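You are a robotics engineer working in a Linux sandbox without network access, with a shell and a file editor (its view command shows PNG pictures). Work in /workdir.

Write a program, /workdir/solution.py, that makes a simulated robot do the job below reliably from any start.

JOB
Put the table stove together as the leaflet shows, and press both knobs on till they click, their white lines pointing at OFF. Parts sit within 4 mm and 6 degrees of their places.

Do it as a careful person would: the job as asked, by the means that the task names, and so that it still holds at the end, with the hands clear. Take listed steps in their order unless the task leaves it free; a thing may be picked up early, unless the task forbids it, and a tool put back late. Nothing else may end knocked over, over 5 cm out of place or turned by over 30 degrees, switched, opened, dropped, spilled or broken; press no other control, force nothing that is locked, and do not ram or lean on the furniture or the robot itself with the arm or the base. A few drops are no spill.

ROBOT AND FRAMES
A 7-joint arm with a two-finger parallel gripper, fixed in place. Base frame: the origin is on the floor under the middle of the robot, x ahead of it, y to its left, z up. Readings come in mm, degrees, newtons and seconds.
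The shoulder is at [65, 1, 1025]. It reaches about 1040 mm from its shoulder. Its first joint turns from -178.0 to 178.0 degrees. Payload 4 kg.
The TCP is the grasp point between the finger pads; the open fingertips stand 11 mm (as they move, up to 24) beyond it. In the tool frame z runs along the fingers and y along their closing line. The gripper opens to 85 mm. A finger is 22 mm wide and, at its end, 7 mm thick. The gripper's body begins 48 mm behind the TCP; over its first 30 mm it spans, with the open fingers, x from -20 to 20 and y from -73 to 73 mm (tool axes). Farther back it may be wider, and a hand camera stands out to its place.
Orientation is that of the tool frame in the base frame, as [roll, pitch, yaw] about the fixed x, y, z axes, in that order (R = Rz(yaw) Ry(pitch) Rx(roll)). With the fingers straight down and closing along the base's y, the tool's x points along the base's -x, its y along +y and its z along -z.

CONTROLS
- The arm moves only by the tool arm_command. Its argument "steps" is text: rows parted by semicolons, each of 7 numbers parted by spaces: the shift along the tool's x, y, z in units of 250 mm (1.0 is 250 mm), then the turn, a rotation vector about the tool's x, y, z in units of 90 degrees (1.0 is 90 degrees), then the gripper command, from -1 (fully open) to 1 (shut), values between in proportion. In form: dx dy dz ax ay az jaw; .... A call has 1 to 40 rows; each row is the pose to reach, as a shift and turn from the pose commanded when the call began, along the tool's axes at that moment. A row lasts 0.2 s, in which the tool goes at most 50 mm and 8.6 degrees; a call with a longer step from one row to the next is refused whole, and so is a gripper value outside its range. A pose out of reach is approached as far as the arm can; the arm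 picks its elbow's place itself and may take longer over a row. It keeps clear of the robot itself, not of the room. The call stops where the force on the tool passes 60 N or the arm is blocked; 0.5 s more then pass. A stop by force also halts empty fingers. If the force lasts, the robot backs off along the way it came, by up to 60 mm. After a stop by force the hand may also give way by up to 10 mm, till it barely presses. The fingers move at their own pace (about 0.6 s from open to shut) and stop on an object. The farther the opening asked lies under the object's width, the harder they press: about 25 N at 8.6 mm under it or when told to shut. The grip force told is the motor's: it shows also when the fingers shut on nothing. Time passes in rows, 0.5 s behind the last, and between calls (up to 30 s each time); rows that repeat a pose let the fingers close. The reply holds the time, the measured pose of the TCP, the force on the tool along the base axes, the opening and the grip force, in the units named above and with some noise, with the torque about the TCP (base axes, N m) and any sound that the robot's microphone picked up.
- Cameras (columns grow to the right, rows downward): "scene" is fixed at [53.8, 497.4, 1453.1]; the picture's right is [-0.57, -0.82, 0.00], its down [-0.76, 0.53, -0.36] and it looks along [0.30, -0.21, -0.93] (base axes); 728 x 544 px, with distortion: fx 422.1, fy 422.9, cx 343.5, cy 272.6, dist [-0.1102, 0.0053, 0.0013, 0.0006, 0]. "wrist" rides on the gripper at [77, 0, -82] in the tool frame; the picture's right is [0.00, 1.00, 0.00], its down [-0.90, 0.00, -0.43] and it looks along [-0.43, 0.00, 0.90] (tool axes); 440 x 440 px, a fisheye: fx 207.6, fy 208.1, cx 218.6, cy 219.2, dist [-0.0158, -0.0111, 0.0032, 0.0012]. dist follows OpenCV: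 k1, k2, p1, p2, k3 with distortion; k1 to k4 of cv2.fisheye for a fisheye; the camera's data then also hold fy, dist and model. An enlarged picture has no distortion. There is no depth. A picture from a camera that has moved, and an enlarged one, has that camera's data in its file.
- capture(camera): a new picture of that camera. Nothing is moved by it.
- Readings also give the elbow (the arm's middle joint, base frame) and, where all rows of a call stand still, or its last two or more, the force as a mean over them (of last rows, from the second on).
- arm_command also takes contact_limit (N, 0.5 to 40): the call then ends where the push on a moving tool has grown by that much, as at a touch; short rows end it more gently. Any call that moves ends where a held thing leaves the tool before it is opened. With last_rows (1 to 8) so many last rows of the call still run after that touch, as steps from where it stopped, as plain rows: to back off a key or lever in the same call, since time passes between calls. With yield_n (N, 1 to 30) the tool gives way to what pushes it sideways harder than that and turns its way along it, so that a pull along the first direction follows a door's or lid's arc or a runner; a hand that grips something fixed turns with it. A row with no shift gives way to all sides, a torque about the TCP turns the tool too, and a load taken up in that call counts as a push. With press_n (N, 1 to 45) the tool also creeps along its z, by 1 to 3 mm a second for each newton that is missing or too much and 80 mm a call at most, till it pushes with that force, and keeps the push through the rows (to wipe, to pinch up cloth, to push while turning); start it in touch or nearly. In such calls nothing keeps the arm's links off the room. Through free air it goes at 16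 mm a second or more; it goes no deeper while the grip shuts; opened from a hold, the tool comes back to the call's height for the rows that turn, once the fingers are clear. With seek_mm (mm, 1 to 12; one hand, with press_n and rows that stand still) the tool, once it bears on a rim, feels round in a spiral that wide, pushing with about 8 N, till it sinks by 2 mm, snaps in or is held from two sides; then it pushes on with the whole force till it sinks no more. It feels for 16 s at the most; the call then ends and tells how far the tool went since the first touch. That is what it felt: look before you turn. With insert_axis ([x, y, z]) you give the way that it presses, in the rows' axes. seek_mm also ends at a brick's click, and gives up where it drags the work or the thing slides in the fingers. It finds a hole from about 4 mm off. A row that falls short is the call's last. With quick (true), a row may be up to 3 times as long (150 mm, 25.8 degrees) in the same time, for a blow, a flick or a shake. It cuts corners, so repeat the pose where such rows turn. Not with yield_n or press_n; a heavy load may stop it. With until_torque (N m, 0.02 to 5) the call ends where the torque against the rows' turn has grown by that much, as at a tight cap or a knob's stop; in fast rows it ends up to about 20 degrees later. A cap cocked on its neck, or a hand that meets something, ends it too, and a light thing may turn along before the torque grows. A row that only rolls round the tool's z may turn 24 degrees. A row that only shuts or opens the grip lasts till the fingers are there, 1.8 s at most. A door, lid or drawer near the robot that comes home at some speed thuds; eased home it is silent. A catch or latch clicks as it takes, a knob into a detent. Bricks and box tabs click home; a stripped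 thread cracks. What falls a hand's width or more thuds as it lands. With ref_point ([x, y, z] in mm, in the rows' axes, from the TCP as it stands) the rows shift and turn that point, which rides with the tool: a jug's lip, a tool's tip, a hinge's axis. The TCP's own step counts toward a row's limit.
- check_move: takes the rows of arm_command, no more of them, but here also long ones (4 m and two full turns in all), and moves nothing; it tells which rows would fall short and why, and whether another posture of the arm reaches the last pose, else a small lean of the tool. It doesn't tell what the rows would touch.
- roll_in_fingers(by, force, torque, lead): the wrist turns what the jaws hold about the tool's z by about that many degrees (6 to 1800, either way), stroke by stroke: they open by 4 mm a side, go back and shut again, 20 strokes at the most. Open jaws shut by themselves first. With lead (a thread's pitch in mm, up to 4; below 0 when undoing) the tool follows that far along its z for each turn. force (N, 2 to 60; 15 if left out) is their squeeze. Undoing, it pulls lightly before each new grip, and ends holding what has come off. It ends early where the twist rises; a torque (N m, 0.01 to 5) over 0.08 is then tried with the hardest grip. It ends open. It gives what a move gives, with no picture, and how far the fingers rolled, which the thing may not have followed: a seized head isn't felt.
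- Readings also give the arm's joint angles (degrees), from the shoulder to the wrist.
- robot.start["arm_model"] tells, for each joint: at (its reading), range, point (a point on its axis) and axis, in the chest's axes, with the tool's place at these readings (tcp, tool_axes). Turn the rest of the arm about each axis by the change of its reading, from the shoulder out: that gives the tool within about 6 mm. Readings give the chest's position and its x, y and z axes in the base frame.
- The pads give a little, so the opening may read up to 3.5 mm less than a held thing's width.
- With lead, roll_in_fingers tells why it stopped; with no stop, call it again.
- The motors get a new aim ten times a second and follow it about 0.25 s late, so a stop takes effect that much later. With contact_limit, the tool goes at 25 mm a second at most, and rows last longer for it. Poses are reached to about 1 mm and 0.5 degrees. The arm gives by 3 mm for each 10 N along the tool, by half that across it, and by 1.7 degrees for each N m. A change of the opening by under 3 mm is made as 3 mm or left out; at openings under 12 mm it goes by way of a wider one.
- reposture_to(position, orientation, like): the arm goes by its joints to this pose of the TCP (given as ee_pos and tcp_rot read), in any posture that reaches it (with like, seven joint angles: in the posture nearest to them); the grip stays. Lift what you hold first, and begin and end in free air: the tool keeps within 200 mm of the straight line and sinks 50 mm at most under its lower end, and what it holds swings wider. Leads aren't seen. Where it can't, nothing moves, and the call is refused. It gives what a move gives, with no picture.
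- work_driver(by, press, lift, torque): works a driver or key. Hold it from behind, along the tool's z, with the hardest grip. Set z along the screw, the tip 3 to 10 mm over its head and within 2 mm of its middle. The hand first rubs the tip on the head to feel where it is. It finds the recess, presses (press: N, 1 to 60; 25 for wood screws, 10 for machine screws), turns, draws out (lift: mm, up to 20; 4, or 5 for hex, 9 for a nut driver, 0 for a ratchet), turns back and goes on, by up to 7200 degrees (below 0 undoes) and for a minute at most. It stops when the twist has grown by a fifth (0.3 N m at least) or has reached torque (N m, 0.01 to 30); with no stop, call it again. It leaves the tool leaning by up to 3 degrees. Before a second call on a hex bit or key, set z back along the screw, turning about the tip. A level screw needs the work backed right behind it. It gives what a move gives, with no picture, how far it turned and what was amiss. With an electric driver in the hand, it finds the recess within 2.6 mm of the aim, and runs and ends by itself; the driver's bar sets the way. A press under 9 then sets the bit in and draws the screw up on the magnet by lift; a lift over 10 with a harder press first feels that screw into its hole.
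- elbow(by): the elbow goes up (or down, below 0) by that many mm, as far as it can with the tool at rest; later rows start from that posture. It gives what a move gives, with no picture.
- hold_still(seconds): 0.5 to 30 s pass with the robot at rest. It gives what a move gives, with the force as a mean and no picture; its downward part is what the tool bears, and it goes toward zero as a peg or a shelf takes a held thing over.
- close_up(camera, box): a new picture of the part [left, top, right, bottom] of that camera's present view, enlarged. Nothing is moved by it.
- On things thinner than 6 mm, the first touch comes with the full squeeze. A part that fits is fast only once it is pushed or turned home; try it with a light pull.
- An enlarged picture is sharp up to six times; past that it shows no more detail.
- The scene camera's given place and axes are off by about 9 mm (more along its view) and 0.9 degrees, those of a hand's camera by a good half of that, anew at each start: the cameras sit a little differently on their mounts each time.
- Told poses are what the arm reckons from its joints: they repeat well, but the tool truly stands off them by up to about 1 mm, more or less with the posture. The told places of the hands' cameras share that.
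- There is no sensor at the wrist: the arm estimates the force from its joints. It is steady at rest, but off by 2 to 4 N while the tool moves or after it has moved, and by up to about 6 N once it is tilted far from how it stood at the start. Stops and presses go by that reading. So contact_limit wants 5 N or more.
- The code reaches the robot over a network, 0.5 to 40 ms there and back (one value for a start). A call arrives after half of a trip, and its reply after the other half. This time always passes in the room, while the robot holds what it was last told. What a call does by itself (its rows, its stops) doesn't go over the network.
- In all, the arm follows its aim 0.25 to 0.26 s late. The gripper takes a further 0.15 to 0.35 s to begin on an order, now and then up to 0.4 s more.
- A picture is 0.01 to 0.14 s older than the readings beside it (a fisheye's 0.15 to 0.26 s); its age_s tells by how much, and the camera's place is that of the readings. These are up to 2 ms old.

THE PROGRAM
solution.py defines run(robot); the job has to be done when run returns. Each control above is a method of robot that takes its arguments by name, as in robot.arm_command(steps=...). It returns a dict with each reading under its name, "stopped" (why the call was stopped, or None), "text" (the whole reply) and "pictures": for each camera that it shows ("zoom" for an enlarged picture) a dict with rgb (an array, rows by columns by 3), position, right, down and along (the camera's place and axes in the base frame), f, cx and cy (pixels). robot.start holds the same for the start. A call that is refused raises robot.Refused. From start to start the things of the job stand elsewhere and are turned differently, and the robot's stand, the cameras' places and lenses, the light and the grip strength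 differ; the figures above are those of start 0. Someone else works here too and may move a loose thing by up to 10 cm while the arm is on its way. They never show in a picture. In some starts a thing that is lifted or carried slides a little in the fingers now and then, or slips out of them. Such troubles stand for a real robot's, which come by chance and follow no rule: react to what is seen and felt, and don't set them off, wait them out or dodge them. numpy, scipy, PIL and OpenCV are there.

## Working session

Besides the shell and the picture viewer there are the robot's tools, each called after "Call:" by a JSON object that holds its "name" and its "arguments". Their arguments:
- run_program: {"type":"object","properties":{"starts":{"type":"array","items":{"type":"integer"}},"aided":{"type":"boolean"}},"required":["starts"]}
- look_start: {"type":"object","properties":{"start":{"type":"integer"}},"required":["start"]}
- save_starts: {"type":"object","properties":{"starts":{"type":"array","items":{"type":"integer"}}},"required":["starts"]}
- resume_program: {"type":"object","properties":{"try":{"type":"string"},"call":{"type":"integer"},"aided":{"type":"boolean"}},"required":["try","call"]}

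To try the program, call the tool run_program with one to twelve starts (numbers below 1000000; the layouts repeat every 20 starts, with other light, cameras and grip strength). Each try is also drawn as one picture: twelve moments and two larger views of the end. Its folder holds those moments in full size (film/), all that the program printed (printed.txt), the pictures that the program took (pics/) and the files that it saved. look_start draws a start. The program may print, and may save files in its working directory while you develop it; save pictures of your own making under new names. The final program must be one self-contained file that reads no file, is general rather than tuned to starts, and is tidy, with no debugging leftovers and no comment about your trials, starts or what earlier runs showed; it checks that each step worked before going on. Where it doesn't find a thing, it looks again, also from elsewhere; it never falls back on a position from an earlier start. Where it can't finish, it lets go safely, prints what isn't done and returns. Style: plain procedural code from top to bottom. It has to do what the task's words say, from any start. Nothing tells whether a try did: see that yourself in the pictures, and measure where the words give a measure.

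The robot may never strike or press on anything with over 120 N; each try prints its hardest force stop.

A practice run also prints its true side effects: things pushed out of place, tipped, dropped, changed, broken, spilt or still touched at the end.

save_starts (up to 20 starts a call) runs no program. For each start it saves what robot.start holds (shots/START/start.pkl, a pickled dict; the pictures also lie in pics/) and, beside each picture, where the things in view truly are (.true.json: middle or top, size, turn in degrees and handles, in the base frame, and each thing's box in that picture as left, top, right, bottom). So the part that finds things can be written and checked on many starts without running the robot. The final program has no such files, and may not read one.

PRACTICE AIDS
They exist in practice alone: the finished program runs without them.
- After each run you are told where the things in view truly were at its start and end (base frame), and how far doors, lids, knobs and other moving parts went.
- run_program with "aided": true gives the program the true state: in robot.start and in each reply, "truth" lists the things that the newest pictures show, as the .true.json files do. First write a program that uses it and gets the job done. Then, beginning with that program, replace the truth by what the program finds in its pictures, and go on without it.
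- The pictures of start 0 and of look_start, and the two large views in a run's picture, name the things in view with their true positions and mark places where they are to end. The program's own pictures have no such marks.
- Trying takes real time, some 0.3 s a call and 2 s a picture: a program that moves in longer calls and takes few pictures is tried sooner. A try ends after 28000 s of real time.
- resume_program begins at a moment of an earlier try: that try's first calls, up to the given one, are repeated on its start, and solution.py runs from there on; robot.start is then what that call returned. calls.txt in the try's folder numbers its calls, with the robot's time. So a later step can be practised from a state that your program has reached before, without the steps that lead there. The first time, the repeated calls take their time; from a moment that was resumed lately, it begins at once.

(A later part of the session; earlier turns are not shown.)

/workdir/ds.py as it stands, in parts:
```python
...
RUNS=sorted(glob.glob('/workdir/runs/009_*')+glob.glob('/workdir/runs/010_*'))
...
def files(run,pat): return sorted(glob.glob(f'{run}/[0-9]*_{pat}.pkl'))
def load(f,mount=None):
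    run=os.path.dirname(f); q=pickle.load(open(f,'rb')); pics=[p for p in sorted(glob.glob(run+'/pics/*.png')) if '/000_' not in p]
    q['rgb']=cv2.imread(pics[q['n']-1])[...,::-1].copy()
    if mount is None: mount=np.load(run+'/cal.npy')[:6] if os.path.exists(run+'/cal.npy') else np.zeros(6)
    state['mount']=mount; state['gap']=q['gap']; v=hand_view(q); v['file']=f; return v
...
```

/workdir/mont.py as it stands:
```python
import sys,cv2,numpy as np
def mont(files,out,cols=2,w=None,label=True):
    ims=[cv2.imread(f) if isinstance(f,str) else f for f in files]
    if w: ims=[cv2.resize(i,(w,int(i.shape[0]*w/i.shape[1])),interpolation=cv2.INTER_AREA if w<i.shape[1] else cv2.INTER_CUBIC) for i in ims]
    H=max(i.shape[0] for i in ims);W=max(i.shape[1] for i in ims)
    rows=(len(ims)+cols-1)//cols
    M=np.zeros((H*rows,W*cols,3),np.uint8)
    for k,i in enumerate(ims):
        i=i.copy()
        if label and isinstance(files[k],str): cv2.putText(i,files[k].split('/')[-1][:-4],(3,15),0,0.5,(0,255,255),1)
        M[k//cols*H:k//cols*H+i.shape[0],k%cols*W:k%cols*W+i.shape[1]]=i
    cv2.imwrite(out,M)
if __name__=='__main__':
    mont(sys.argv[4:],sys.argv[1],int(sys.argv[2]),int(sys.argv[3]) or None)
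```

```bash
cd /workdir && ls && ls src runs && cat src/a_motion.py
```

```text
a1.py
a2.py
a3.py
a4.py
an.py
devlib.py
ds.py
ex.py
m4.npy
mont.py
pics
runs
shots
solution.py
src
start0
t_cal.py
v
runs:
002_start1
003_start4
004_start4
005_start4
006_start4
007_start4
008_start4
009_start0
009_start11
009_start14
009_start5
010_start1
010_start10
010_start12
010_start13
010_start15
010_start16
010_start17
010_start2
010_start3
010_start6
010_start7
010_start8

src:
a_motion.py
b_shapes.py
c_vision.py
dev_aided.py
import cv2
import numpy as np
from scipy.optimize import least_squares
from scipy.spatial.transform import Rotation

UP = np.array([0.0, 0.0, 1.0])
WRIST_BACK = 310.0            # from the TCP back to the middle of the wrist
REACH = (270.0, 712.0)        # comfortable distances from the shoulder to the wrist
CAMERA_AT = np.array([77.0, 0.0, -82.0])
CAMERA_LEAN = 25.5            # the hand camera looks this far back toward the fingers

state = {}                    # the hand, the camera's mount, the stove and the loose things, as last seen


# ---------------------------------------------------------------- geometry

def unit(angle):
    return np.array([np.cos(np.radians(angle)), np.sin(np.radians(angle)), 0.0])


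def wrap(angle, period=360.0):
    return (angle + period / 2) % period - period / 2


def angle_of(v):
    return np.degrees(np.arctan2(v[1], v[0]))


def turn(vector):
    return Rotation.from_rotvec(vector, degrees=True).as_matrix()


def spin(angle):
    return turn(UP * angle)


def outward(p):
    return angle_of(p - state["shoulder"])


def hand_axes(heading, lean):
    """Tool axes with the camera on the side of `heading` and the fingers leaning that way."""
    z = unit(heading) * np.sin(np.radians(lean)) - UP * np.cos(np.radians(lean))
    x = unit(heading) * np.cos(np.radians(lean)) + UP * np.sin(np.radians(lean))
    return np.column_stack([x, np.cross(z, x), z])


def tip_length(gap):
    """How far the fingertips stand beyond the TCP at this opening."""
    return np.sqrt(57.15 ** 2 - (gap / 2 - 4.9) ** 2) - 32.9


def out_of_reach(p, axes):
    span = np.linalg.norm(p - WRIST_BACK * axes[:, 2] - state["shoulder"])
    return max(0.0, REACH[0] - span, span - REACH[1])


# ---------------------------------------------------------------- moving

def note(reply):
    """Keep the readings of a reply."""
    state["p"] = np.array(reply["ee_pos"], float)
    state["R"] = Rotation.from_euler("xyz", reply["tcp_rot"], degrees=True).as_matrix()
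    state["gap"] = reply["finger_gap"]
    state["force"] = np.array(reply["ft_force"], float)
    return reply


def send(robot, poses, **options):
    """Run through poses (position, axes), taken relative to the hand's measured pose."""
    p, R = state["p"], state["R"]
    rows = [[*(R.T @ (q - p) / 250), *(Rotation.from_matrix(R.T @ Q).as_rotvec(degrees=True) / 90), state["jaw"]]
            for q, Q in poses]
    steps = "; ".join(" ".join(f"{v:.6f}" for v in row) for row in rows)
    return note(robot.arm_command(steps=steps, **options))


def move(robot, p, axes=None, step=40.0, **options):
    """Go straight to a pose, turning the way round that the wrist allows. Returns why it stopped, or None."""
    axes = state["R"] if axes is None else axes
    p0, R0 = state["p"], state["R"]
    h0, h1 = angle_of(np.cross(UP, R0[:, 1])), angle_of(np.cross(UP, axes[:, 1]))
    twist0 = state["twist"] + wrap(h0 - outward(p0) - state["twist"])
    twist1 = wrap(h1 - outward(p))
    if abs(twist0 + wrap(twist1 - twist0)) < 190:
        twist1 = twist0 + wrap(twist1 - twist0)
    swing = twist1 - twist0 + wrap(outward(p) - outward(p0))
    tilt = Rotation.from_matrix(R0.T @ spin(-swing) @ axes).as_rotvec(degrees=True)
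    n = int(max(1, np.ceil(np.linalg.norm(p - p0) / step), np.ceil((abs(swing) + np.linalg.norm(tilt)) / 7.5)))
    poses = [(p0 + (p - p0) * s, spin(swing * s) @ R0 @ turn(tilt * s)) for s in np.arange(1, n + 1) / n]
    size = 20 if abs(swing) > 100 else 40
    for first in range(0, n, size):
        reply = send(robot, poses[first:first + size], **options)
        done = min(first + size, n) / n
        state["twist"] = twist0 + (twist1 - twist0) * done
        if reply["stopped"]:
            state["twist"] = twist0 + (twist1 - twist0) * (first / n + done) / 2
            return reply["stopped"]
    return None


def settle(robot, p, axes, within=0.35):
    """Trim away what the arm has fallen short of a pose close by."""
    for _ in range(3):
        off = Rotation.from_matrix(state["R"].T @ axes).magnitude()
        if np.linalg.norm(p - state["p"]) < within and np.degrees(off) < 0.35:
            break
        stopped = move(robot, p, axes)
        if stopped:
            return stopped
    return None


def set_gap(robot, gap, wait=True):
    state["jaw"] = float(np.clip(1 - 2 * gap / 85, -1, 1))
    if wait:
        send(robot, [(state["p"], state["R"])] * 4)
```

```bash
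cd /workdir && cat src/b_shapes.py && cat src/c_vision.py
```

```text
# ---------------------------------------------------------------- shapes of the things, as edges seen from above
# An edge point has up to four places; the one that forms the outline from the camera is used. Its normal points
# away from the material, and its sign tells whether the picture gets brighter (+1) or darker (-1) that way.

def edge(base, normal, profile, sign):
    profile = np.array(list(profile) + [profile[-1]] * (4 - len(profile)), float)
    places = base[:, None] + normal[:, None] * profile[None, :, :1] + UP * profile[None, :, 1:]
    return places, normal, np.full(len(base), sign)


def circle(profile, sign=0, count=40, at=(0, 0)):
    """A round outline from (radius, height) pairs; negative radii make it the outline of a hole."""
    normal = np.array([unit(a) for a in np.arange(count) * 360 / count])
    return edge(np.tile([*at, 0.0], (count, 1)), normal, profile, sign)


def line(facing, offset, span, heights, sign, count):
    """A straight edge that faces a direction, `offset` from the middle and reaching over `span` to its left."""
    base = np.outer(np.linspace(*span, count), unit(facing + 90))
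    return edge(base, np.tile(unit(facing), (count, 1)), [(offset, z) for z in heights], sign)


def shape(channel, *edges):
    places, normals, signs = (np.concatenate(part) for part in zip(*edges))
    return {"channel": channel, "places": places, "normals": normals, "signs": signs}


def cup_shape(r):
    return shape("pale", circle([(8.8, 24)], 1, 32), circle([(r - 4.7, 32)]), circle([(r, 19), (r, 31.2), (r - 0.7, 32)]))


def head_outline(r):
    return circle([(r, 6), (r, 15.6), (r - 1.5, 17.4), (r - 5, 18.9)], -1, 64)


def support_arm(a):
    return [line(a + 90, 2.5, (-74, -43), (54, 64), 1, 6), line(a - 90, 2.5, (43, 74), (54, 64), 1, 6),
            line(a + 180, -41, (-1, 1), (54, 64), 1, 2)]


SUPPORT_RING = [circle([(79, 0), (79, 6)], 1, 48), circle([(-72, 0), (-72, 6)], 1, 48)]
KNOB_SKIRT = circle([(20, 0), (20, 3.5)], 1, 48)
SHAPES = {
    "tray": shape("pale", circle([(69.5, 11.5)], 0, 64), circle([(62, 1.5)], 0, 48), circle([(24, 11.5)], 0, 24),
                  circle([(21, 11.5)], 0, 24)),
    "large cup": cup_shape(29.5),
    "small cup": cup_shape(23.5),
    "large head": shape("brass", head_outline(29.5)),
    "small head": shape("brass", head_outline(23.5)),
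    "cap": shape("red", circle([(14, 8), (14, 17.5), (12.5, 19), (8, 20)], 1, 48)),
    "support": shape("red", *SUPPORT_RING, *[e for a in (0, 90, 180, 270) for e in support_arm(a)]),
    "knob": shape("red", KNOB_SKIRT, line(90, 1.4, (-16, -4.5), (26,), -1, 10), line(-90, 1.4, (4.5, 16), (26,), -1, 10),
                  line(0, 16.8, (-0.6, 0.6), (26,), -1, 4), line(180, -3.6, (-0.6, 0.6), (26,), -1, 4)),
}

# The stove's frame lies in the middle of its top; x runs to the small burner and y from the knobs to OFF.
STOVE_HALF = np.array([260.0, 135.0])
STOVE_HEIGHT = 70.0
LARGE_BURNER, SMALL_BURNER = (-135.0, 28.5), (135.0, 28.5)
SPINDLES = [(-45.0, -95.0), (45.0, -95.0)]
DOTS = shape("pale", *[circle([(r, 0)], -1, 16, (x + dx, y + dy))
                       for x, y in SPINDLES for r, dx, dy in ((5.0, -31.3, 0), (3.1, 0, -31))])
TUBES = {at: shape("pale", circle([(18.8, 14)], -1, 32, at), circle([(-bore, 13)], -1, 32, at))
         for at, bore in ((LARGE_BURNER, 15.5), (SMALL_BURNER, 12.6))}


# ---------------------------------------------------------------- cameras

def project(cam, points):
    d = points - cam["position"]
    x, y, z = d @ cam["right"], d @ cam["down"], d @ cam["along"]
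    if cam.get("model") == "fisheye":
        r = np.hypot(x, y) + 1e-9
        t = np.arctan2(r, z)
        scale = t * np.polyval([*cam["dist"][::-1], 1], t * t) / r
    else:
        scale = 1 / np.maximum(z, 1e-3)
        if cam.get("model") == "radial":
            r2 = (x * x + y * y) * scale ** 2
            scale = scale * np.where(r2 < 2.5, 1 + cam["dist"][0] * r2 + cam["dist"][1] * r2 * r2, 1e3)
    return np.stack([cam["cx"] + cam["f"] * x * scale, cam["cy"] + cam.get("fy", cam["f"]) * y * scale], -1)


def mounted(told, mount):
    """A hand camera's data, corrected by the shift and turn of its mount."""
    axes = np.column_stack([told["right"], told["down"], told["along"]])
    right, down, along = (axes @ turn(mount[3:])).T
    return {**told, "position": told["position"] + axes @ mount[:3], "right": right, "down": down, "along": along}


def hand_view(picture):
    """A picture of the hand camera, with the pose of the hand that took it."""
    axes = np.column_stack([picture["right"], picture["down"], picture["along"]]) @ state["camera axes"].T
    hand = picture["position"] - axes @ state["camera at"]
    return {**mounted(picture, state["mount"]), "told": picture, "hand": (hand, axes), "gap": state["gap"], "slopes": {}}


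def sample(image, uv):
    uv = np.clip(uv, -9, 9000).astype(np.float32)
    flat = uv.reshape(len(uv), -1, 2)
    return cv2.remap(image, flat[..., 0], flat[..., 1], cv2.INTER_LINEAR).reshape(uv.shape[:-1] + image.shape[2:])


def slopes(view, channel, blur):
    """Gradient of one colour channel, scaled so that a step of 10 percent gives about 1."""
    if (channel, blur) not in view["slopes"]:
        r, g, b = cv2.GaussianBlur(view["rgb"].astype(np.float32), (0, 0), 0.6).transpose(2, 0, 1) + 25
        image = {"red": np.log(r), "pale": np.log(g + b), "brass": np.log(g / b)}[channel]
        image = cv2.GaussianBlur(image, (0, 0), blur) * 25 * float(np.hypot(blur, 1.1))
        view["slopes"][channel, blur] = np.dstack(np.gradient(image)[::-1])
    return view["slopes"][channel, blur]


def behind_hand(view, points):
    """Which points the fingers or the gripper hide from the hand camera."""
    p, R = view["hand"]
    eye, points = (view["position"] - p) @ R, (points - p) @ R
    tip, half = tip_length(view["gap"]), view["gap"] / 2
    z = np.linspace(-60, tip + 0.5, 40)
    share = (z - eye[2]) / np.maximum(points[:, 2:] - eye[2], 1)
    x, y = (abs(eye[k] + share * (points[:, k:k + 1] - eye[k])) for k in (0, 1))
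    finger = (x < 12.5) & (y > half - 1) & (y < half + 9 + 0.5 * (tip - z))
    linkage = (z < tip - 38) & (x < 20) & (y > half * (z + 42) / 30 - 4) & (y < half + 36)
    return ((finger | linkage) & (share < 1.03)).any(1)


# ---------------------------------------------------------------- matching a shape to a picture

def outline(view, model, pose):
    """The model's edge points in sight: their places on the thing, normals in the picture, signs, pixels per mm."""
    p, R = pose
    places, normals = model["places"], model["normals"]
    sight = (view["position"] - p) @ R - places[:, 0]
    skew = (normals * sight).sum(1) / np.maximum(sight[:, 2], 1)
    pick = ((places * normals[:, None]).sum(2) - places[..., 2] * skew[:, None]).argmax(1)
    local = places[np.arange(len(pick)), pick]
    points = p + local @ R.T
    uv = project(view, points)
    along = project(view, points + np.cross(UP, normals) @ R.T) - uv
    across = along[:, ::-1] * [-1, 1] / (np.linalg.norm(along, axis=1)[:, None] + 1e-9)
    seen = (uv > 3).all(1) & (uv < np.array(view["rgb"].shape[1::-1]) - 4).all(1) & ~behind_hand(view, points)
    return local[seen], across[seen], model["signs"][seen], view["f"] / np.linalg.norm(p - view["position"])


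def agreement(slope, across, signs):
    """From about 0 to 1: how well gradients bear out an edge with this normal and sign."""
    normal = slope[..., 0] * across[..., 0] + slope[..., 1] * across[..., 1]
    tangent = abs(slope[..., 0] * across[..., 1] - slope[..., 1] * across[..., 0])
    strength = np.where(signs == 0, abs(normal), normal * signs)
    return np.maximum(strength - tangent, -0.3 * abs(normal)) / (abs(normal) + tangent + 0.7)


def scan(view, model, pose, shifts, step):
    """The model's score at a pose shifted by each of `shifts`, which lie `step` mm apart."""
    local, across, signs, scale = outline(view, model, pose)
    if len(local) < 0.3 * len(model["signs"]):
        return np.zeros(len(shifts))
    blur = max(0.75, round(2 * step * scale) / 4)
    uv = project(view, pose[0] + shifts[:, None] + local @ pose[1].T)
    score = agreement(sample(slopes(view, model["channel"], blur), uv), across, signs).sum(1)
    return score / max(len(local), 0.6 * len(model["signs"]))


def grid(reach, step, u=unit(0), v=unit(90)):
    a, b = np.meshgrid(*[np.arange(-reach, reach + step / 2, step)] * 2)
    return np.outer(a, u) + np.outer(b, v)


def search(view, model, poses, shifts, step):
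    """The best of some poses, each shifted in every given way."""
    scores = np.array([scan(view, model, pose, shifts, step) for pose in poses])
    i, j = np.unravel_index(scores.argmax(), scores.shape)
    return poses[i][0] + shifts[j], poses[i][1]


def match(view, model, pose, reach):
    """Find each edge point in the picture within `reach` mm: its place on the thing, pixel, normal, and if found."""
    local, across, signs, scale = outline(view, model, pose)
    if len(local) == 0:
        return local, across, across, signs > 0, scale
    reach = max(reach * scale, 1.5)
    offsets = np.arange(-reach - 1, reach + 1.01, 0.25)
    uv = project(view, pose[0] + local @ pose[1].T)
    slope = sample(slopes(view, model["channel"], 1.0), uv[:, None] + offsets[:, None] * across[:, None])
    normal = (slope * across[:, None]).sum(2)
    strength = cv2.blur(np.where(signs[:, None] == 0, abs(normal), normal * signs[:, None]), (3, 1))
    peak = (strength > np.roll(strength, 1, 1)) & (strength >= np.roll(strength, -1, 1)) & (abs(offsets) <= reach)
    merit = peak * agreement(slope, across[:, None], signs[:, None]) * (1 - 0.4 * (offsets / reach) ** 2)
    best = merit.argmax(1)
    return local, uv + offsets[best, None] * across, across, merit.max(1) > 0.2, scale


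def misfit(cam, pose, local, uv, across, scale):
    return ((project(cam, pose[0] + local @ pose[1].T) - uv) * across).sum(1) / scale


def refine(view, model, pose, slack, frame=np.eye(3)):
    """Fit a pose to the edges, shifting and turning it along the axes of `frame` by about `slack` (mm and degrees).
    Returns the pose and the share of the edge points that were found in place."""
    def posed(x):
        d = x * slack
        return pose[0] + frame @ d[:3], turn(frame @ d[3:]) @ pose[1]

    x = np.zeros(6)
    for reach in (2.0, 1.2, 0.7):
        local, uv, across, found, scale = match(view, model, posed(x), reach)
        if found.sum() < 8:
            return pose, 0.0
        data = local[found], uv[found], across[found], scale
        x = least_squares(lambda x: np.r_[misfit(view, posed(x), *data), 0.5 * x], x, loss="soft_l1", f_scale=0.2).x
    found = match(view, model, posed(x), 0.6)[3]
    return posed(x), found.sum() / max(len(found), 0.3 * len(model["signs"]))
```

```bash
cd /workdir && cat src/dev_aided.py && cat ds.py && cat t_cal.py
```

```text
import pickle,builtins
def print(*a): builtins.print(*a,file=open('log.txt','a'))
def proj(c, P):
    P = np.atleast_2d(P) - c['position']
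    x, y, z = P @ c['right'], P @ c['down'], P @ c['along']
    if c.get('model') == 'fisheye':
        r = np.hypot(x, y) + 1e-9; t = np.arctan2(r, z); k = c['dist']
        td = t*(1 + k[0]*t**2 + k[1]*t**4 + k[2]*t**6 + k[3]*t**8)
        return np.c_[c['cx'] + c['f']*td*x/r, c['cy'] + c['fy']*td*y/r]
    x, y = x/z, y/z
    if c.get('model') == 'radial':
        k1, k2, p1, p2, k3 = c['dist']; r2 = x*x + y*y; g = 1 + k1*r2 + k2*r2*r2 + k3*r2**3
        x, y = x*g + 2*p1*x*y + p2*(r2 + 2*x*x), y*g + p1*(r2 + 2*y*y) + 2*p2*x*y
    return np.c_[c['cx'] + c['f']*x, c['cy'] + c.get('fy', c['f'])*y]

CA = np.array([-0.4312, 0, 0.9022]); CD = np.array([-0.9022, 0, -0.4312])
N=[0]
def wcam(robot):
    w = dict(robot.start['pictures']['wrist']); R=state['R']
    w.update(position=state['p'] + R @ CAMERA_AT, right=R[:, 1], down=R @ CD, along=R @ CA); return w
def keep(tag, r, key):
    p = dict(r['pictures'][key]); N[0]+=1; name='%03d_%s'%(N[0],tag.replace(' ','_'))
    q=dict(p); q.pop('rgb'); q.update(tp=state['p'],tR=state['R'],gap=state['gap'],truth=r['truth'],n=N[0]); pickle.dump(q,open(name+'.pkl','wb'))
    for t in r['truth']:
        same=[k for k in state['T'] if k[0]==t['name']]
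        if t['name'] in ('drip tray','pan support','stove knob') and len(same)==2 or (same and t['name'] not in ('drip tray','pan support','stove knob')):
            k=min(same,key=lambda k:np.linalg.norm(np.array(state['T'][k]['centre'])-t['centre']))
            if state.get('held') in same and np.linalg.norm(np.array(t['centre'])-state['p'])<90: k=state['held']
            o=state['T'][k]
            if k!=state.get('held') and np.linalg.norm(np.array(o['centre'])-t['centre'])>3: print('   MOVED',k,o['centre'],t['centre'],o['yaw'],t['yaw'],t['tilt'],'at',name)
        else: k=(t['name'],len(same))
        state['T'][k]=t
    return p
def cap(robot,tag): return keep(tag,robot.capture(camera='wrist'),'wrist')
def zoom(robot,tag,P,rad):
    w=wcam(robot); d=P-w['position']; a=np.cross(d,w['down']); a/=np.linalg.norm(a); b=np.cross(d,a); b/=np.linalg.norm(b)
    u=proj(w,np.array([P+rad*a,P-rad*a,P+rad*b,P-rad*b])); c=(u.min(0)+u.max(0))/2; h=max(37,np.ptp(u,axis=0).max()/2)
    return keep(tag,robot.close_up(camera='wrist',box=[int(max(0,c[0]-h)),int(max(0,c[1]-h)),int(min(440,c[0]+h)),int(min(440,c[1]+h))]),'zoom')
def viewpose(P,d,heading,lean):
    R=hand_axes(heading,lean); return P-d*(R@CA)-R@CAMERA_AT,R
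K={'drip tray':(48,3,0,12,80),'large burner cup':(59,17,2,32,42),'small burner cup':(47,17,2,32,36),'large burner head':(59,7,28,19,42),'small burner head':(47,7,28,19,36),'simmer cap':(28,9.5,39,19,28),'pan support':(5,0,0,64,105),'stove knob':(12,11,1,26,32)}
def base(t): return np.array([t['centre'][0],t['centre'][1],t['foot_top_z'][0]],float)
def grip_pose(name,B,heading,lean):
    R=hand_axes(heading,lean); w,tip=K[name][:2]
    if name=='pan support': return B-unit(heading)*54+UP*59-R[:,2]*(tip_length(5)-11),R
    return B+UP*(tip+11*abs(np.sin(np.radians(lean))))-R[:,2]*tip_length(w),R
def run(robot):
    state.update(shoulder=np.array([60.,0,1025]),jaw=-1,T={}); note(robot.start)
    state['twist']=wrap(angle_of(state['R'][:,0])-outward(state['p']))
    for t in robot.start['truth']: state['T'][(t['name'],len([k for k in state['T'] if k[0]==t['name']]))]=t
    T=state['T']
    def stove():
        st=T[('table stove',0)]; return np.array([*st['centre'][:2],810.])-unit(st['yaw'])*10.7, st['yaw']
    C,yaw=stove(); depth=yaw+90 if abs(wrap(yaw+90-outward(C)))<90 else yaw-90
    def at(x,y,z=0): C,yaw=stove(); return C+unit(yaw)*x+unit(yaw+90)*y+UP*z
    move(robot,*viewpose(C-unit(depth)*170,380,depth,25)); robot.hold_still(seconds=0.5); cap(robot,'survey')
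    for x in (-380,0,380): zoom(robot,'tile',C-unit(depth)*130+unit(depth-90)*x-UP*70,240)
    for dh,lean,back,dist in [(0,25,60,230),(0,45,0,260),(0,-5,150,200),(90,10,110,200),(-90,10,110,200),(170,0,130,220)]:
        p,R=viewpose(C-unit(depth)*back,dist,depth+dh,lean)
        if out_of_reach(p,R): print('far',dh,lean,out_of_reach(p,R))
        move(robot,p,R); note(robot.hold_still(seconds=0.7))
        zoom(robot,'cdots',at(-15,-105),75); zoom(robot,'ctl',at(-135,28.5,14),32); zoom(robot,'ctr',at(135,28.5,14),32)
    def side(name,s):
        ks=[k for k in T if k[0]==name and not T[k].get('x') and k not in done]
        return min(ks,key=lambda k:np.linalg.norm(np.array(T[k]['centre'])-at(*s)))
    done=[]
    L,Rr=(-135,28.5),(135,28.5)
    for name,s in [('drip tray',L),('drip tray',Rr),('large burner cup',L),('small burner cup',Rr),('large burner head',L),('small burner head',Rr),('simmer cap',L),('pan support',L),('pan support',Rr),('stove knob',(-45,-95)),('stove knob',(45,-95))]:
      k=side(name,s); w,tip,seat,height,rad=K[name]
      for attempt in range(4):
        state['held']=None
        def plan():
            B=base(T[k]); D=at(*s,seat); yaw=stove()[1]; best=None
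            if name=='pan support': hs=[(T[k]['yaw']+45+90*i,yaw+45+90*j) for i in range(4) for j in range(4)]
            elif name=='stove knob': hs=[(T[k]['yaw']+90+180*i,yaw+90+180*i) for i in range(2)]
            else: hs=[(depth,depth)]
            for h0,h1 in hs:
                for lean in range(0,46,3):
                    a,b=grip_pose(name,B,h0,lean),grip_pose(name,D,h1,lean)
                    c=lean+20*(out_of_reach(a[0]+UP*90,a[1])+out_of_reach(*a)+out_of_reach(b[0]+UP*50,b[1]))+0.3*abs(wrap(h1-outward(D)))+(0.3*abs(wrap(h0-depth-20)) if name=='pan support' else 0)
                    if best is None or c<best[0]: best=(c,h0,h1,lean,a,b)
            return best
        for look in range(3):
            c,h0,h1,lean,(p,R),(q,Q)=plan(); B=base(T[k])
            z=max(940,p[2]+100)
            move(robot,np.array([*state['p'][:2],max(z,state['p'][2])])); move(robot,np.array([*p[:2],z]),R); set_gap(robot,min(85,w+40),False)
            move(robot,p+UP*(75 if name!='pan support' else 60),R); note(robot.hold_still(seconds=0.5)); cap(robot,'wide_'+name); zoom(robot,'near_'+name,B+UP*height/2,rad*1.15)
            if np.linalg.norm(base(T[k])-B)<2: break
        print(name,'plan',round(c),round(h0),round(h1),lean,B,T[k]['tilt'])
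        if T[k]['tilt']>20: print('TIPPED',T[k]); zoom(robot,'tipped',B,70); break
        set_gap(robot,w+18,False); move(robot,p+UP*(height-tip+8 if name!='pan support' else 25),R); settle(robot,p+UP*(height-tip+8 if name!='pan support' else 25),R)
        zoom(robot,'last_'+name,B+UP*height/2,rad*1.15)
        st=move(robot,p,R,step=4,contact_limit=8); e=state['p']-p
        state['held']=k; set_gap(robot,0); print('  grip',st,np.round(e,1),state['gap'])
        if state['gap']<w-3.5: print('  MISSED'); state['held']=None; set_gap(robot,w+18); move(robot,state['p']+UP*90); cap(robot,'missed'); continue
        tp0=state['p']; tR0=state['R']; rel0=tR0.T@(np.array(T[k]['centre'])-tp0)
        def inhand(tag):
            note(robot.hold_still(seconds=0.5))
            P=state['p']+state['R']@rel0
            (cap(robot,tag+name) if name=='pan support' else zoom(robot,tag+name,P,rad))
            t=T[k]; print('  ',tag,np.round(state['R'].T@(np.array(t['centre'])-state['p'])-rel0,1),t['tilt'],state['gap'])
        st=move(robot,p+UP*25,R,step=15)
        if not st:
            inhand('lift_')
            zc=p[2]-B[2]+810+{'drip tray':28,'pan support':75,'stove knob':30 if abs(wrap(stove()[1]+90-depth))<90 else 80}.get(name,62)
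            st=move(robot,np.array([*p[:2],zc]),R,step=25) or move(robot,np.array([*q[:2],zc]),Q,step=30)
        if not st:
            q,Q=plan()[5] if False else grip_pose(name,at(*s,seat),h1,lean)
            hov=q+UP*{'drip tray':24,'pan support':30,'stove knob':26}.get(name,24)
            if name!='pan support':
                st=move(robot,np.array([*q[:2],zc])-unit(h1)*(45 if name!='drip tray' else 0),Q); note(robot.hold_still(seconds=0.5)); zoom(robot,'aim_'+name,at(*s,seat+8),50)
                st=st or move(robot,np.array([*q[:2],zc]),Q)
            st=st or move(robot,hov,Q,step=20) or settle(robot,hov,Q)
        if not st:
            inhand('over_'); d=at(*s,seat)[:2]-np.array(T[k]['centre'][:2])
            if np.linalg.norm(d)>1.5: q=q+[*d,0]; hov=hov+[*d,0]; settle(robot,hov,Q)
            e0=state['p']-hov
            s2=move(robot,q-UP*8,Q,step=1.5,contact_limit=6); print('  down',np.round(e0,1),np.round(state['p']-q,1),(s2 or '')[-90:-70])
            if name=='stove knob':
                for i in range(5):
                    r=send(robot,[(state['p']-UP*x,state['R']) for x in (1,2,3,3)])
                    if 'heard' in r['text'] or r['ft_force'][2]>35: break
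                print('  press',np.round(state['p']-q,1),r['ft_force'],'heard' in r['text'])
                send(robot,[(state['p']+UP*3*(i+1),state['R'])]*2)
            set_gap(robot,w+15); move(robot,state['p']+UP*60,Q); note(robot.hold_still(seconds=0.5)); zoom(robot,'done_'+name,at(*s,seat+height/2),rad*1.15)
            print('  done',base(T[k])-np.round(at(*s,seat)),T[k]['tilt']); done.append(k); break
        print('  LOST',st,state['p'],'from',np.round(p),state['gap'],state['r'] if 'r' in state else '')
        note(robot.hold_still(seconds=2)); set_gap(robot,85); move(robot,state['p']+UP*60); robot.hold_still(seconds=0.5)
        state['held']=None; cap(robot,'lost_'+name); keep('lostscene',robot.capture(camera='scene'),'scene'); print('  now',T[k])
    move(robot,state['p']+UP*60); move(robot,*viewpose(C-unit(depth)*100,330,depth,25)); cap(robot,'end')
import pickle,glob,os,sys,json
exec(''.join(open('/workdir/src/'+f).read() for f in ['a_motion.py','b_shapes.py','c_vision.py']))
np.set_printoptions(precision=2,suppress=True,linewidth=170)
from mont import mont
state['camera axes']=np.column_stack([[0,1,0],[-0.9022,0,-0.4312],[-0.4312,0,0.9022]]); state['camera at']=np.array([76.2,-0.3,-81.9]); state['shoulder']=np.array([60.,0,1025])
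RUNS=sorted(glob.glob('/workdir/runs/009_*')+glob.glob('/workdir/runs/010_*'))
NAME={'drip tray':'tray','large burner cup':'large cup','small burner cup':'small cup','large burner head':'large head','small burner head':'small head','simmer cap':'cap','pan support':'support','stove knob':'knob'}
YAW={'support':45,'knob':90}
def files(run,pat): return sorted(glob.glob(f'{run}/[0-9]*_{pat}.pkl'))
def load(f,mount=None):
    run=os.path.dirname(f); q=pickle.load(open(f,'rb')); pics=[p for p in sorted(glob.glob(run+'/pics/*.png')) if '/000_' not in p]
    q['rgb']=cv2.imread(pics[q['n']-1])[...,::-1].copy()
    if mount is None: mount=np.load(run+'/cal.npy')[:6] if os.path.exists(run+'/cal.npy') else np.zeros(6)
    state['mount']=mount; state['gap']=q['gap']; v=hand_view(q); v['file']=f; return v
def true(v,kind): return [(np.array([t['centre'][0],t['centre'][1],t['foot_top_z'][0]],float),spin(t['yaw']+YAW.get(kind,0)),t['tilt']) for t in v['truth'] if NAME.get(t['name'])==kind]
def draw(v,model,pose,z=1):
    im=cv2.resize(v['rgb'][...,::-1],None,fx=z,fy=z,interpolation=cv2.INTER_CUBIC); local,uv,ac,found,sc=match(v,model,pose,0.6)
    for u,f in zip(project(v,pose[0]+local@pose[1].T),found): cv2.circle(im,tuple(int(round(((a+.5)*z-.5)*16)) for a in u),16,(0,255,0) if f else (0,0,255),-1,cv2.LINE_AA,4)
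    return im
from ds import *
FLAT=np.array([5,5,1e-3,1e-3,1e-3,3.])
feat=[]
for run in RUNS:
    obs=[]
    for f in files(run,'c[dt][olr]*'):
        v=load(f,np.zeros(6)); st=[t for t in v['truth'] if t['name']=='table stove']
        if not st: continue
        st=st[0]; pose=(np.array([*st['centre'][:2],810.])-unit(st['yaw'])*10.7,spin(st['yaw']))
        k=0 if 'dots' in f else 1 if 'ctl' in f else 2; m=[DOTS,TUBES[LARGE_BURNER],TUBES[SMALL_BURNER]][k]
        p=search(v,m,[pose],grid(16,1.),1.); p,q=refine(v,m,p,np.array([5,5,5,1e-3,1e-3,3 if k==0 else 1e-3]))
        if q>0.7:
            local,uv,ac,fo,sc=match(v,m,p,0.6); obs.append((v,k,local[fo],uv[fo],ac[fo],sc))
    def res(x,ret=False):
        P=(x[6:9],spin(x[9])); out=[misfit(mounted(v['told'],x[:6]),P,l,u,a,s) for v,k,l,u,a,s in obs]
        return out if ret else np.concatenate(out+[x[:3]/20,x[3:6]/2])
    s=least_squares(res,np.r_[np.zeros(6),pose[0],st['yaw']],loss='soft_l1',f_scale=0.5); np.save(run+'/cal.npy',s.x)
    print(run[-11:],len(obs),s.x[:6],s.x[6:9]-pose[0],round(s.x[9]-st['yaw'],2),np.round(np.sqrt(np.mean(s.fun**2)),2))
    P=(s.x[6:9],spin(s.x[9]))
    for v,k,l,u,a,sc in obs:
        cam=mounted(v['told'],s.x[:6]); r=misfit(cam,P,l,u,a,sc)
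        J=np.column_stack([misfit(cam,P,l+d,u,a,sc)-r for d in np.eye(3)])
        if k==0:
            cs=np.array([(x+dx,y+dy) for x,y in SPINDLES for dx,dy in((-31.3,0),(0,-31))]); g=np.linalg.norm(l[:,None,:2]-cs,axis=2).argmin(1); c=cs[g]
        else: c=np.array([LARGE_BURNER,SMALL_BURNER][k-1]); g=2+2*k+(l[:,2]<13.5)
        n=l[:,:2]-c; n/=np.linalg.norm(n,axis=1)[:,None]
        for i in range(len(l)): feat.append((g[i],J[i,0],J[i,1],J[i,2],J[i,:2]@n[i],r[i]))
F=np.array(feat)
for g in range(8):
    f=F[F[:,0]==g]; print(g,len(f),'dx dy dz dr',np.linalg.lstsq(f[:,1:5],-f[:,5],rcond=None)[0])
```

```bash
cd /workdir && cat mont.py && cat > t_m.py <<'E'
from ds import *
import sys
run=[r for r in RUNS if r.endswith(sys.argv[1])][0]
ims=[]
for pat in sys.argv[3:]:
    for f in files(run,pat):
        v=load(f); im=v['rgb'][...,::-1].copy(); cv2.putText(im,os.path.basename(f)[:-4],(4,14),0,0.5,(0,255,255),1); ims.append(im)
c=int(sys.argv[2]); 
while len(ims)%c: ims.append(np.zeros_like(ims[0]))
ims=[cv2.resize(i,(440,440)) for i in ims]
cv2.imwrite('v/m.png',np.vstack([np.hstack(ims[i:i+c]) for i in range(0,len(ims),c)]))
E
python3 t_m.py start14 4 'near_*' survey
```

```text
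import sys,cv2,numpy as np
def mont(files,out,cols=2,w=None,label=True):
    ims=[cv2.imread(f) if isinstance(f,str) else f for f in files]
    if w: ims=[cv2.resize(i,(w,int(i.shape[0]*w/i.shape[1])),interpolation=cv2.INTER_AREA if w<i.shape[1] else cv2.INTER_CUBIC) for i in ims]
    H=max(i.shape[0] for i in ims);W=max(i.shape[1] for i in ims)
    rows=(len(ims)+cols-1)//cols
    M=np.zeros((H*rows,W*cols,3),np.uint8)
    for k,i in enumerate(ims):
        i=i.copy()
        if label and isinstance(files[k],str): cv2.putText(i,files[k].split('/')[-1][:-4],(3,15),0,0.5,(0,255,255),1)
        M[k//cols*H:k//cols*H+i.shape[0],k%cols*W:k%cols*W+i.shape[1]]=i
    cv2.imwrite(out,M)
if __name__=='__main__':
    mont(sys.argv[4:],sys.argv[1],int(sys.argv[2]),int(sys.argv[3]) or None)
```

View /workdir/v/m.png

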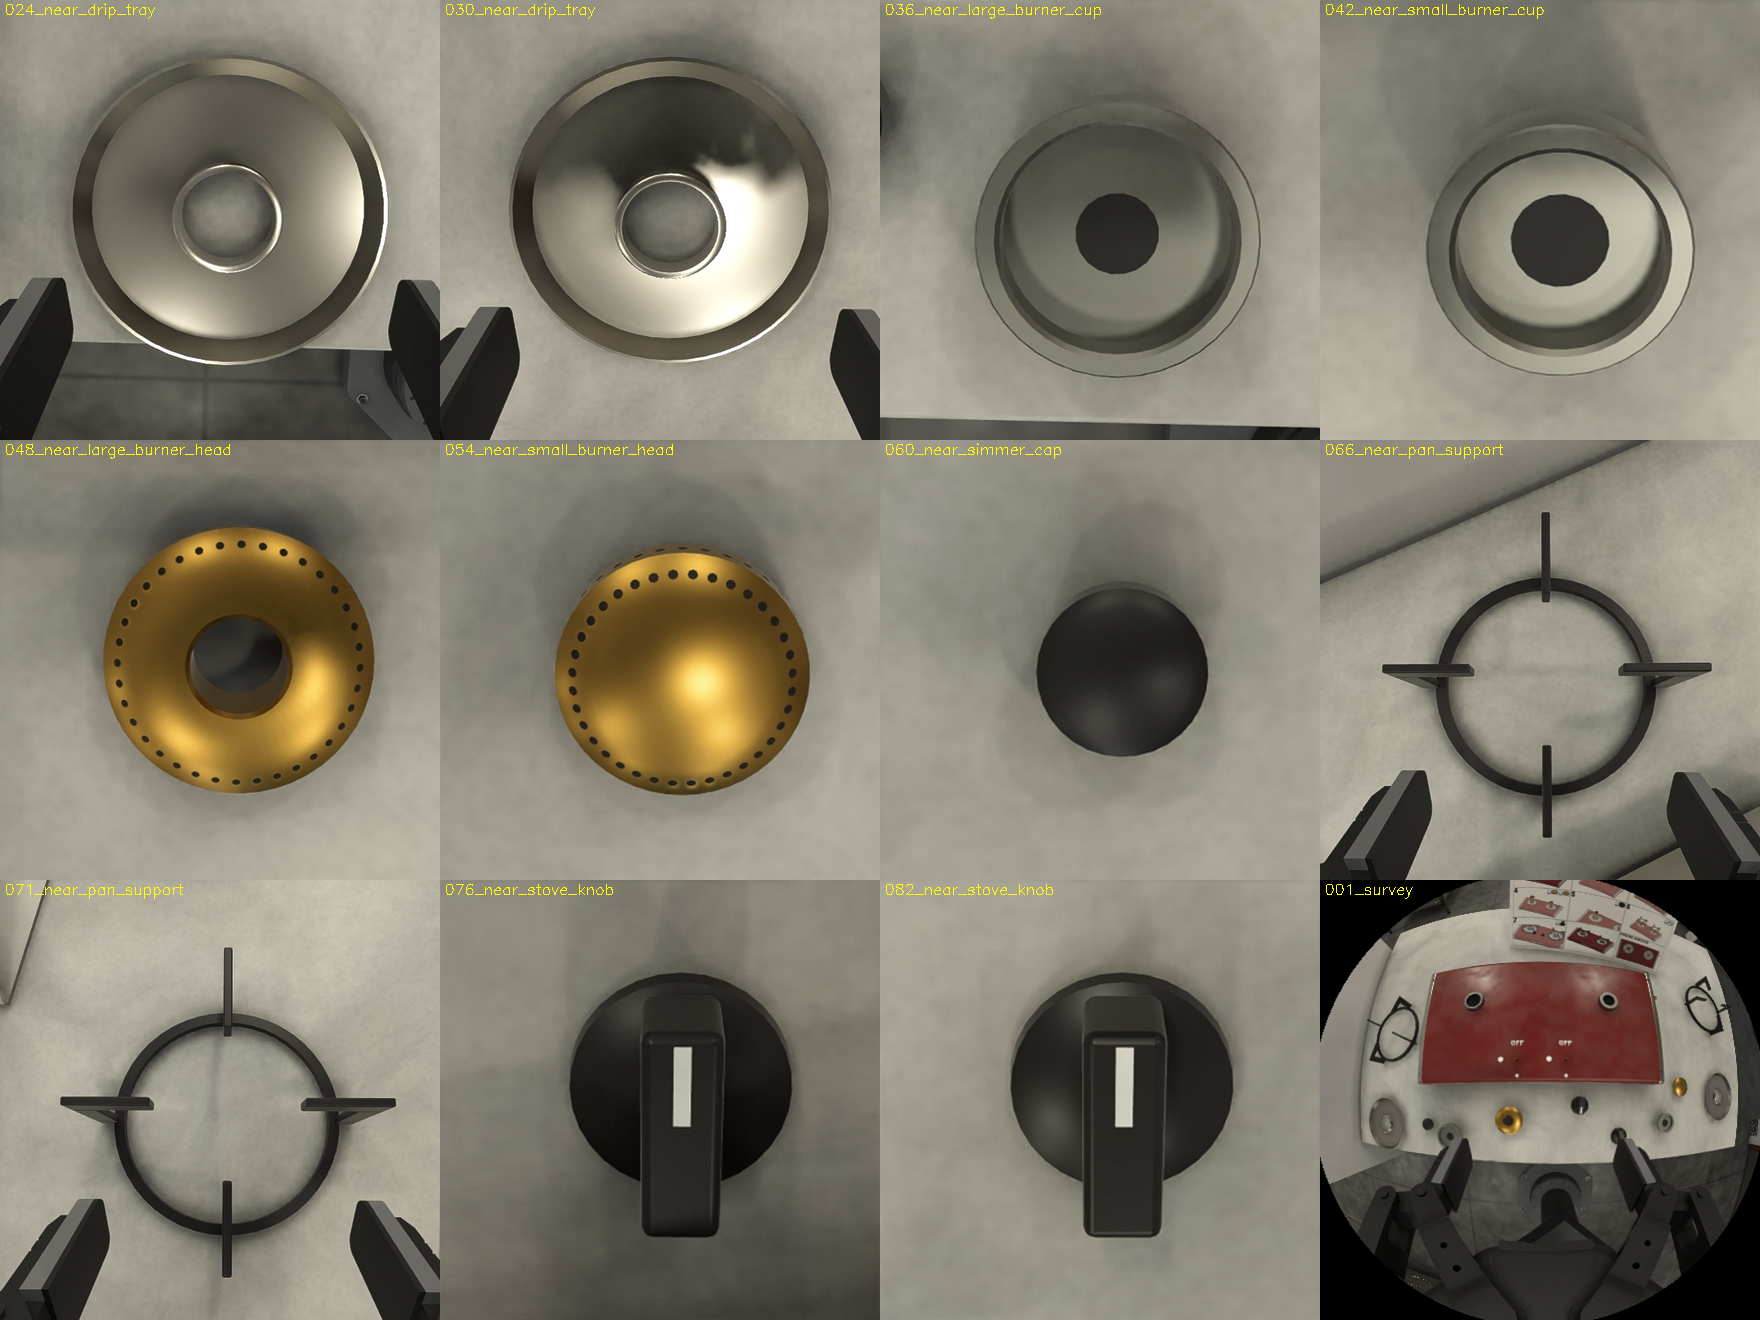

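```bash
cd /workdir && python3 t_m.py start14 4 'over_*' 
```

```text
(no output)
```

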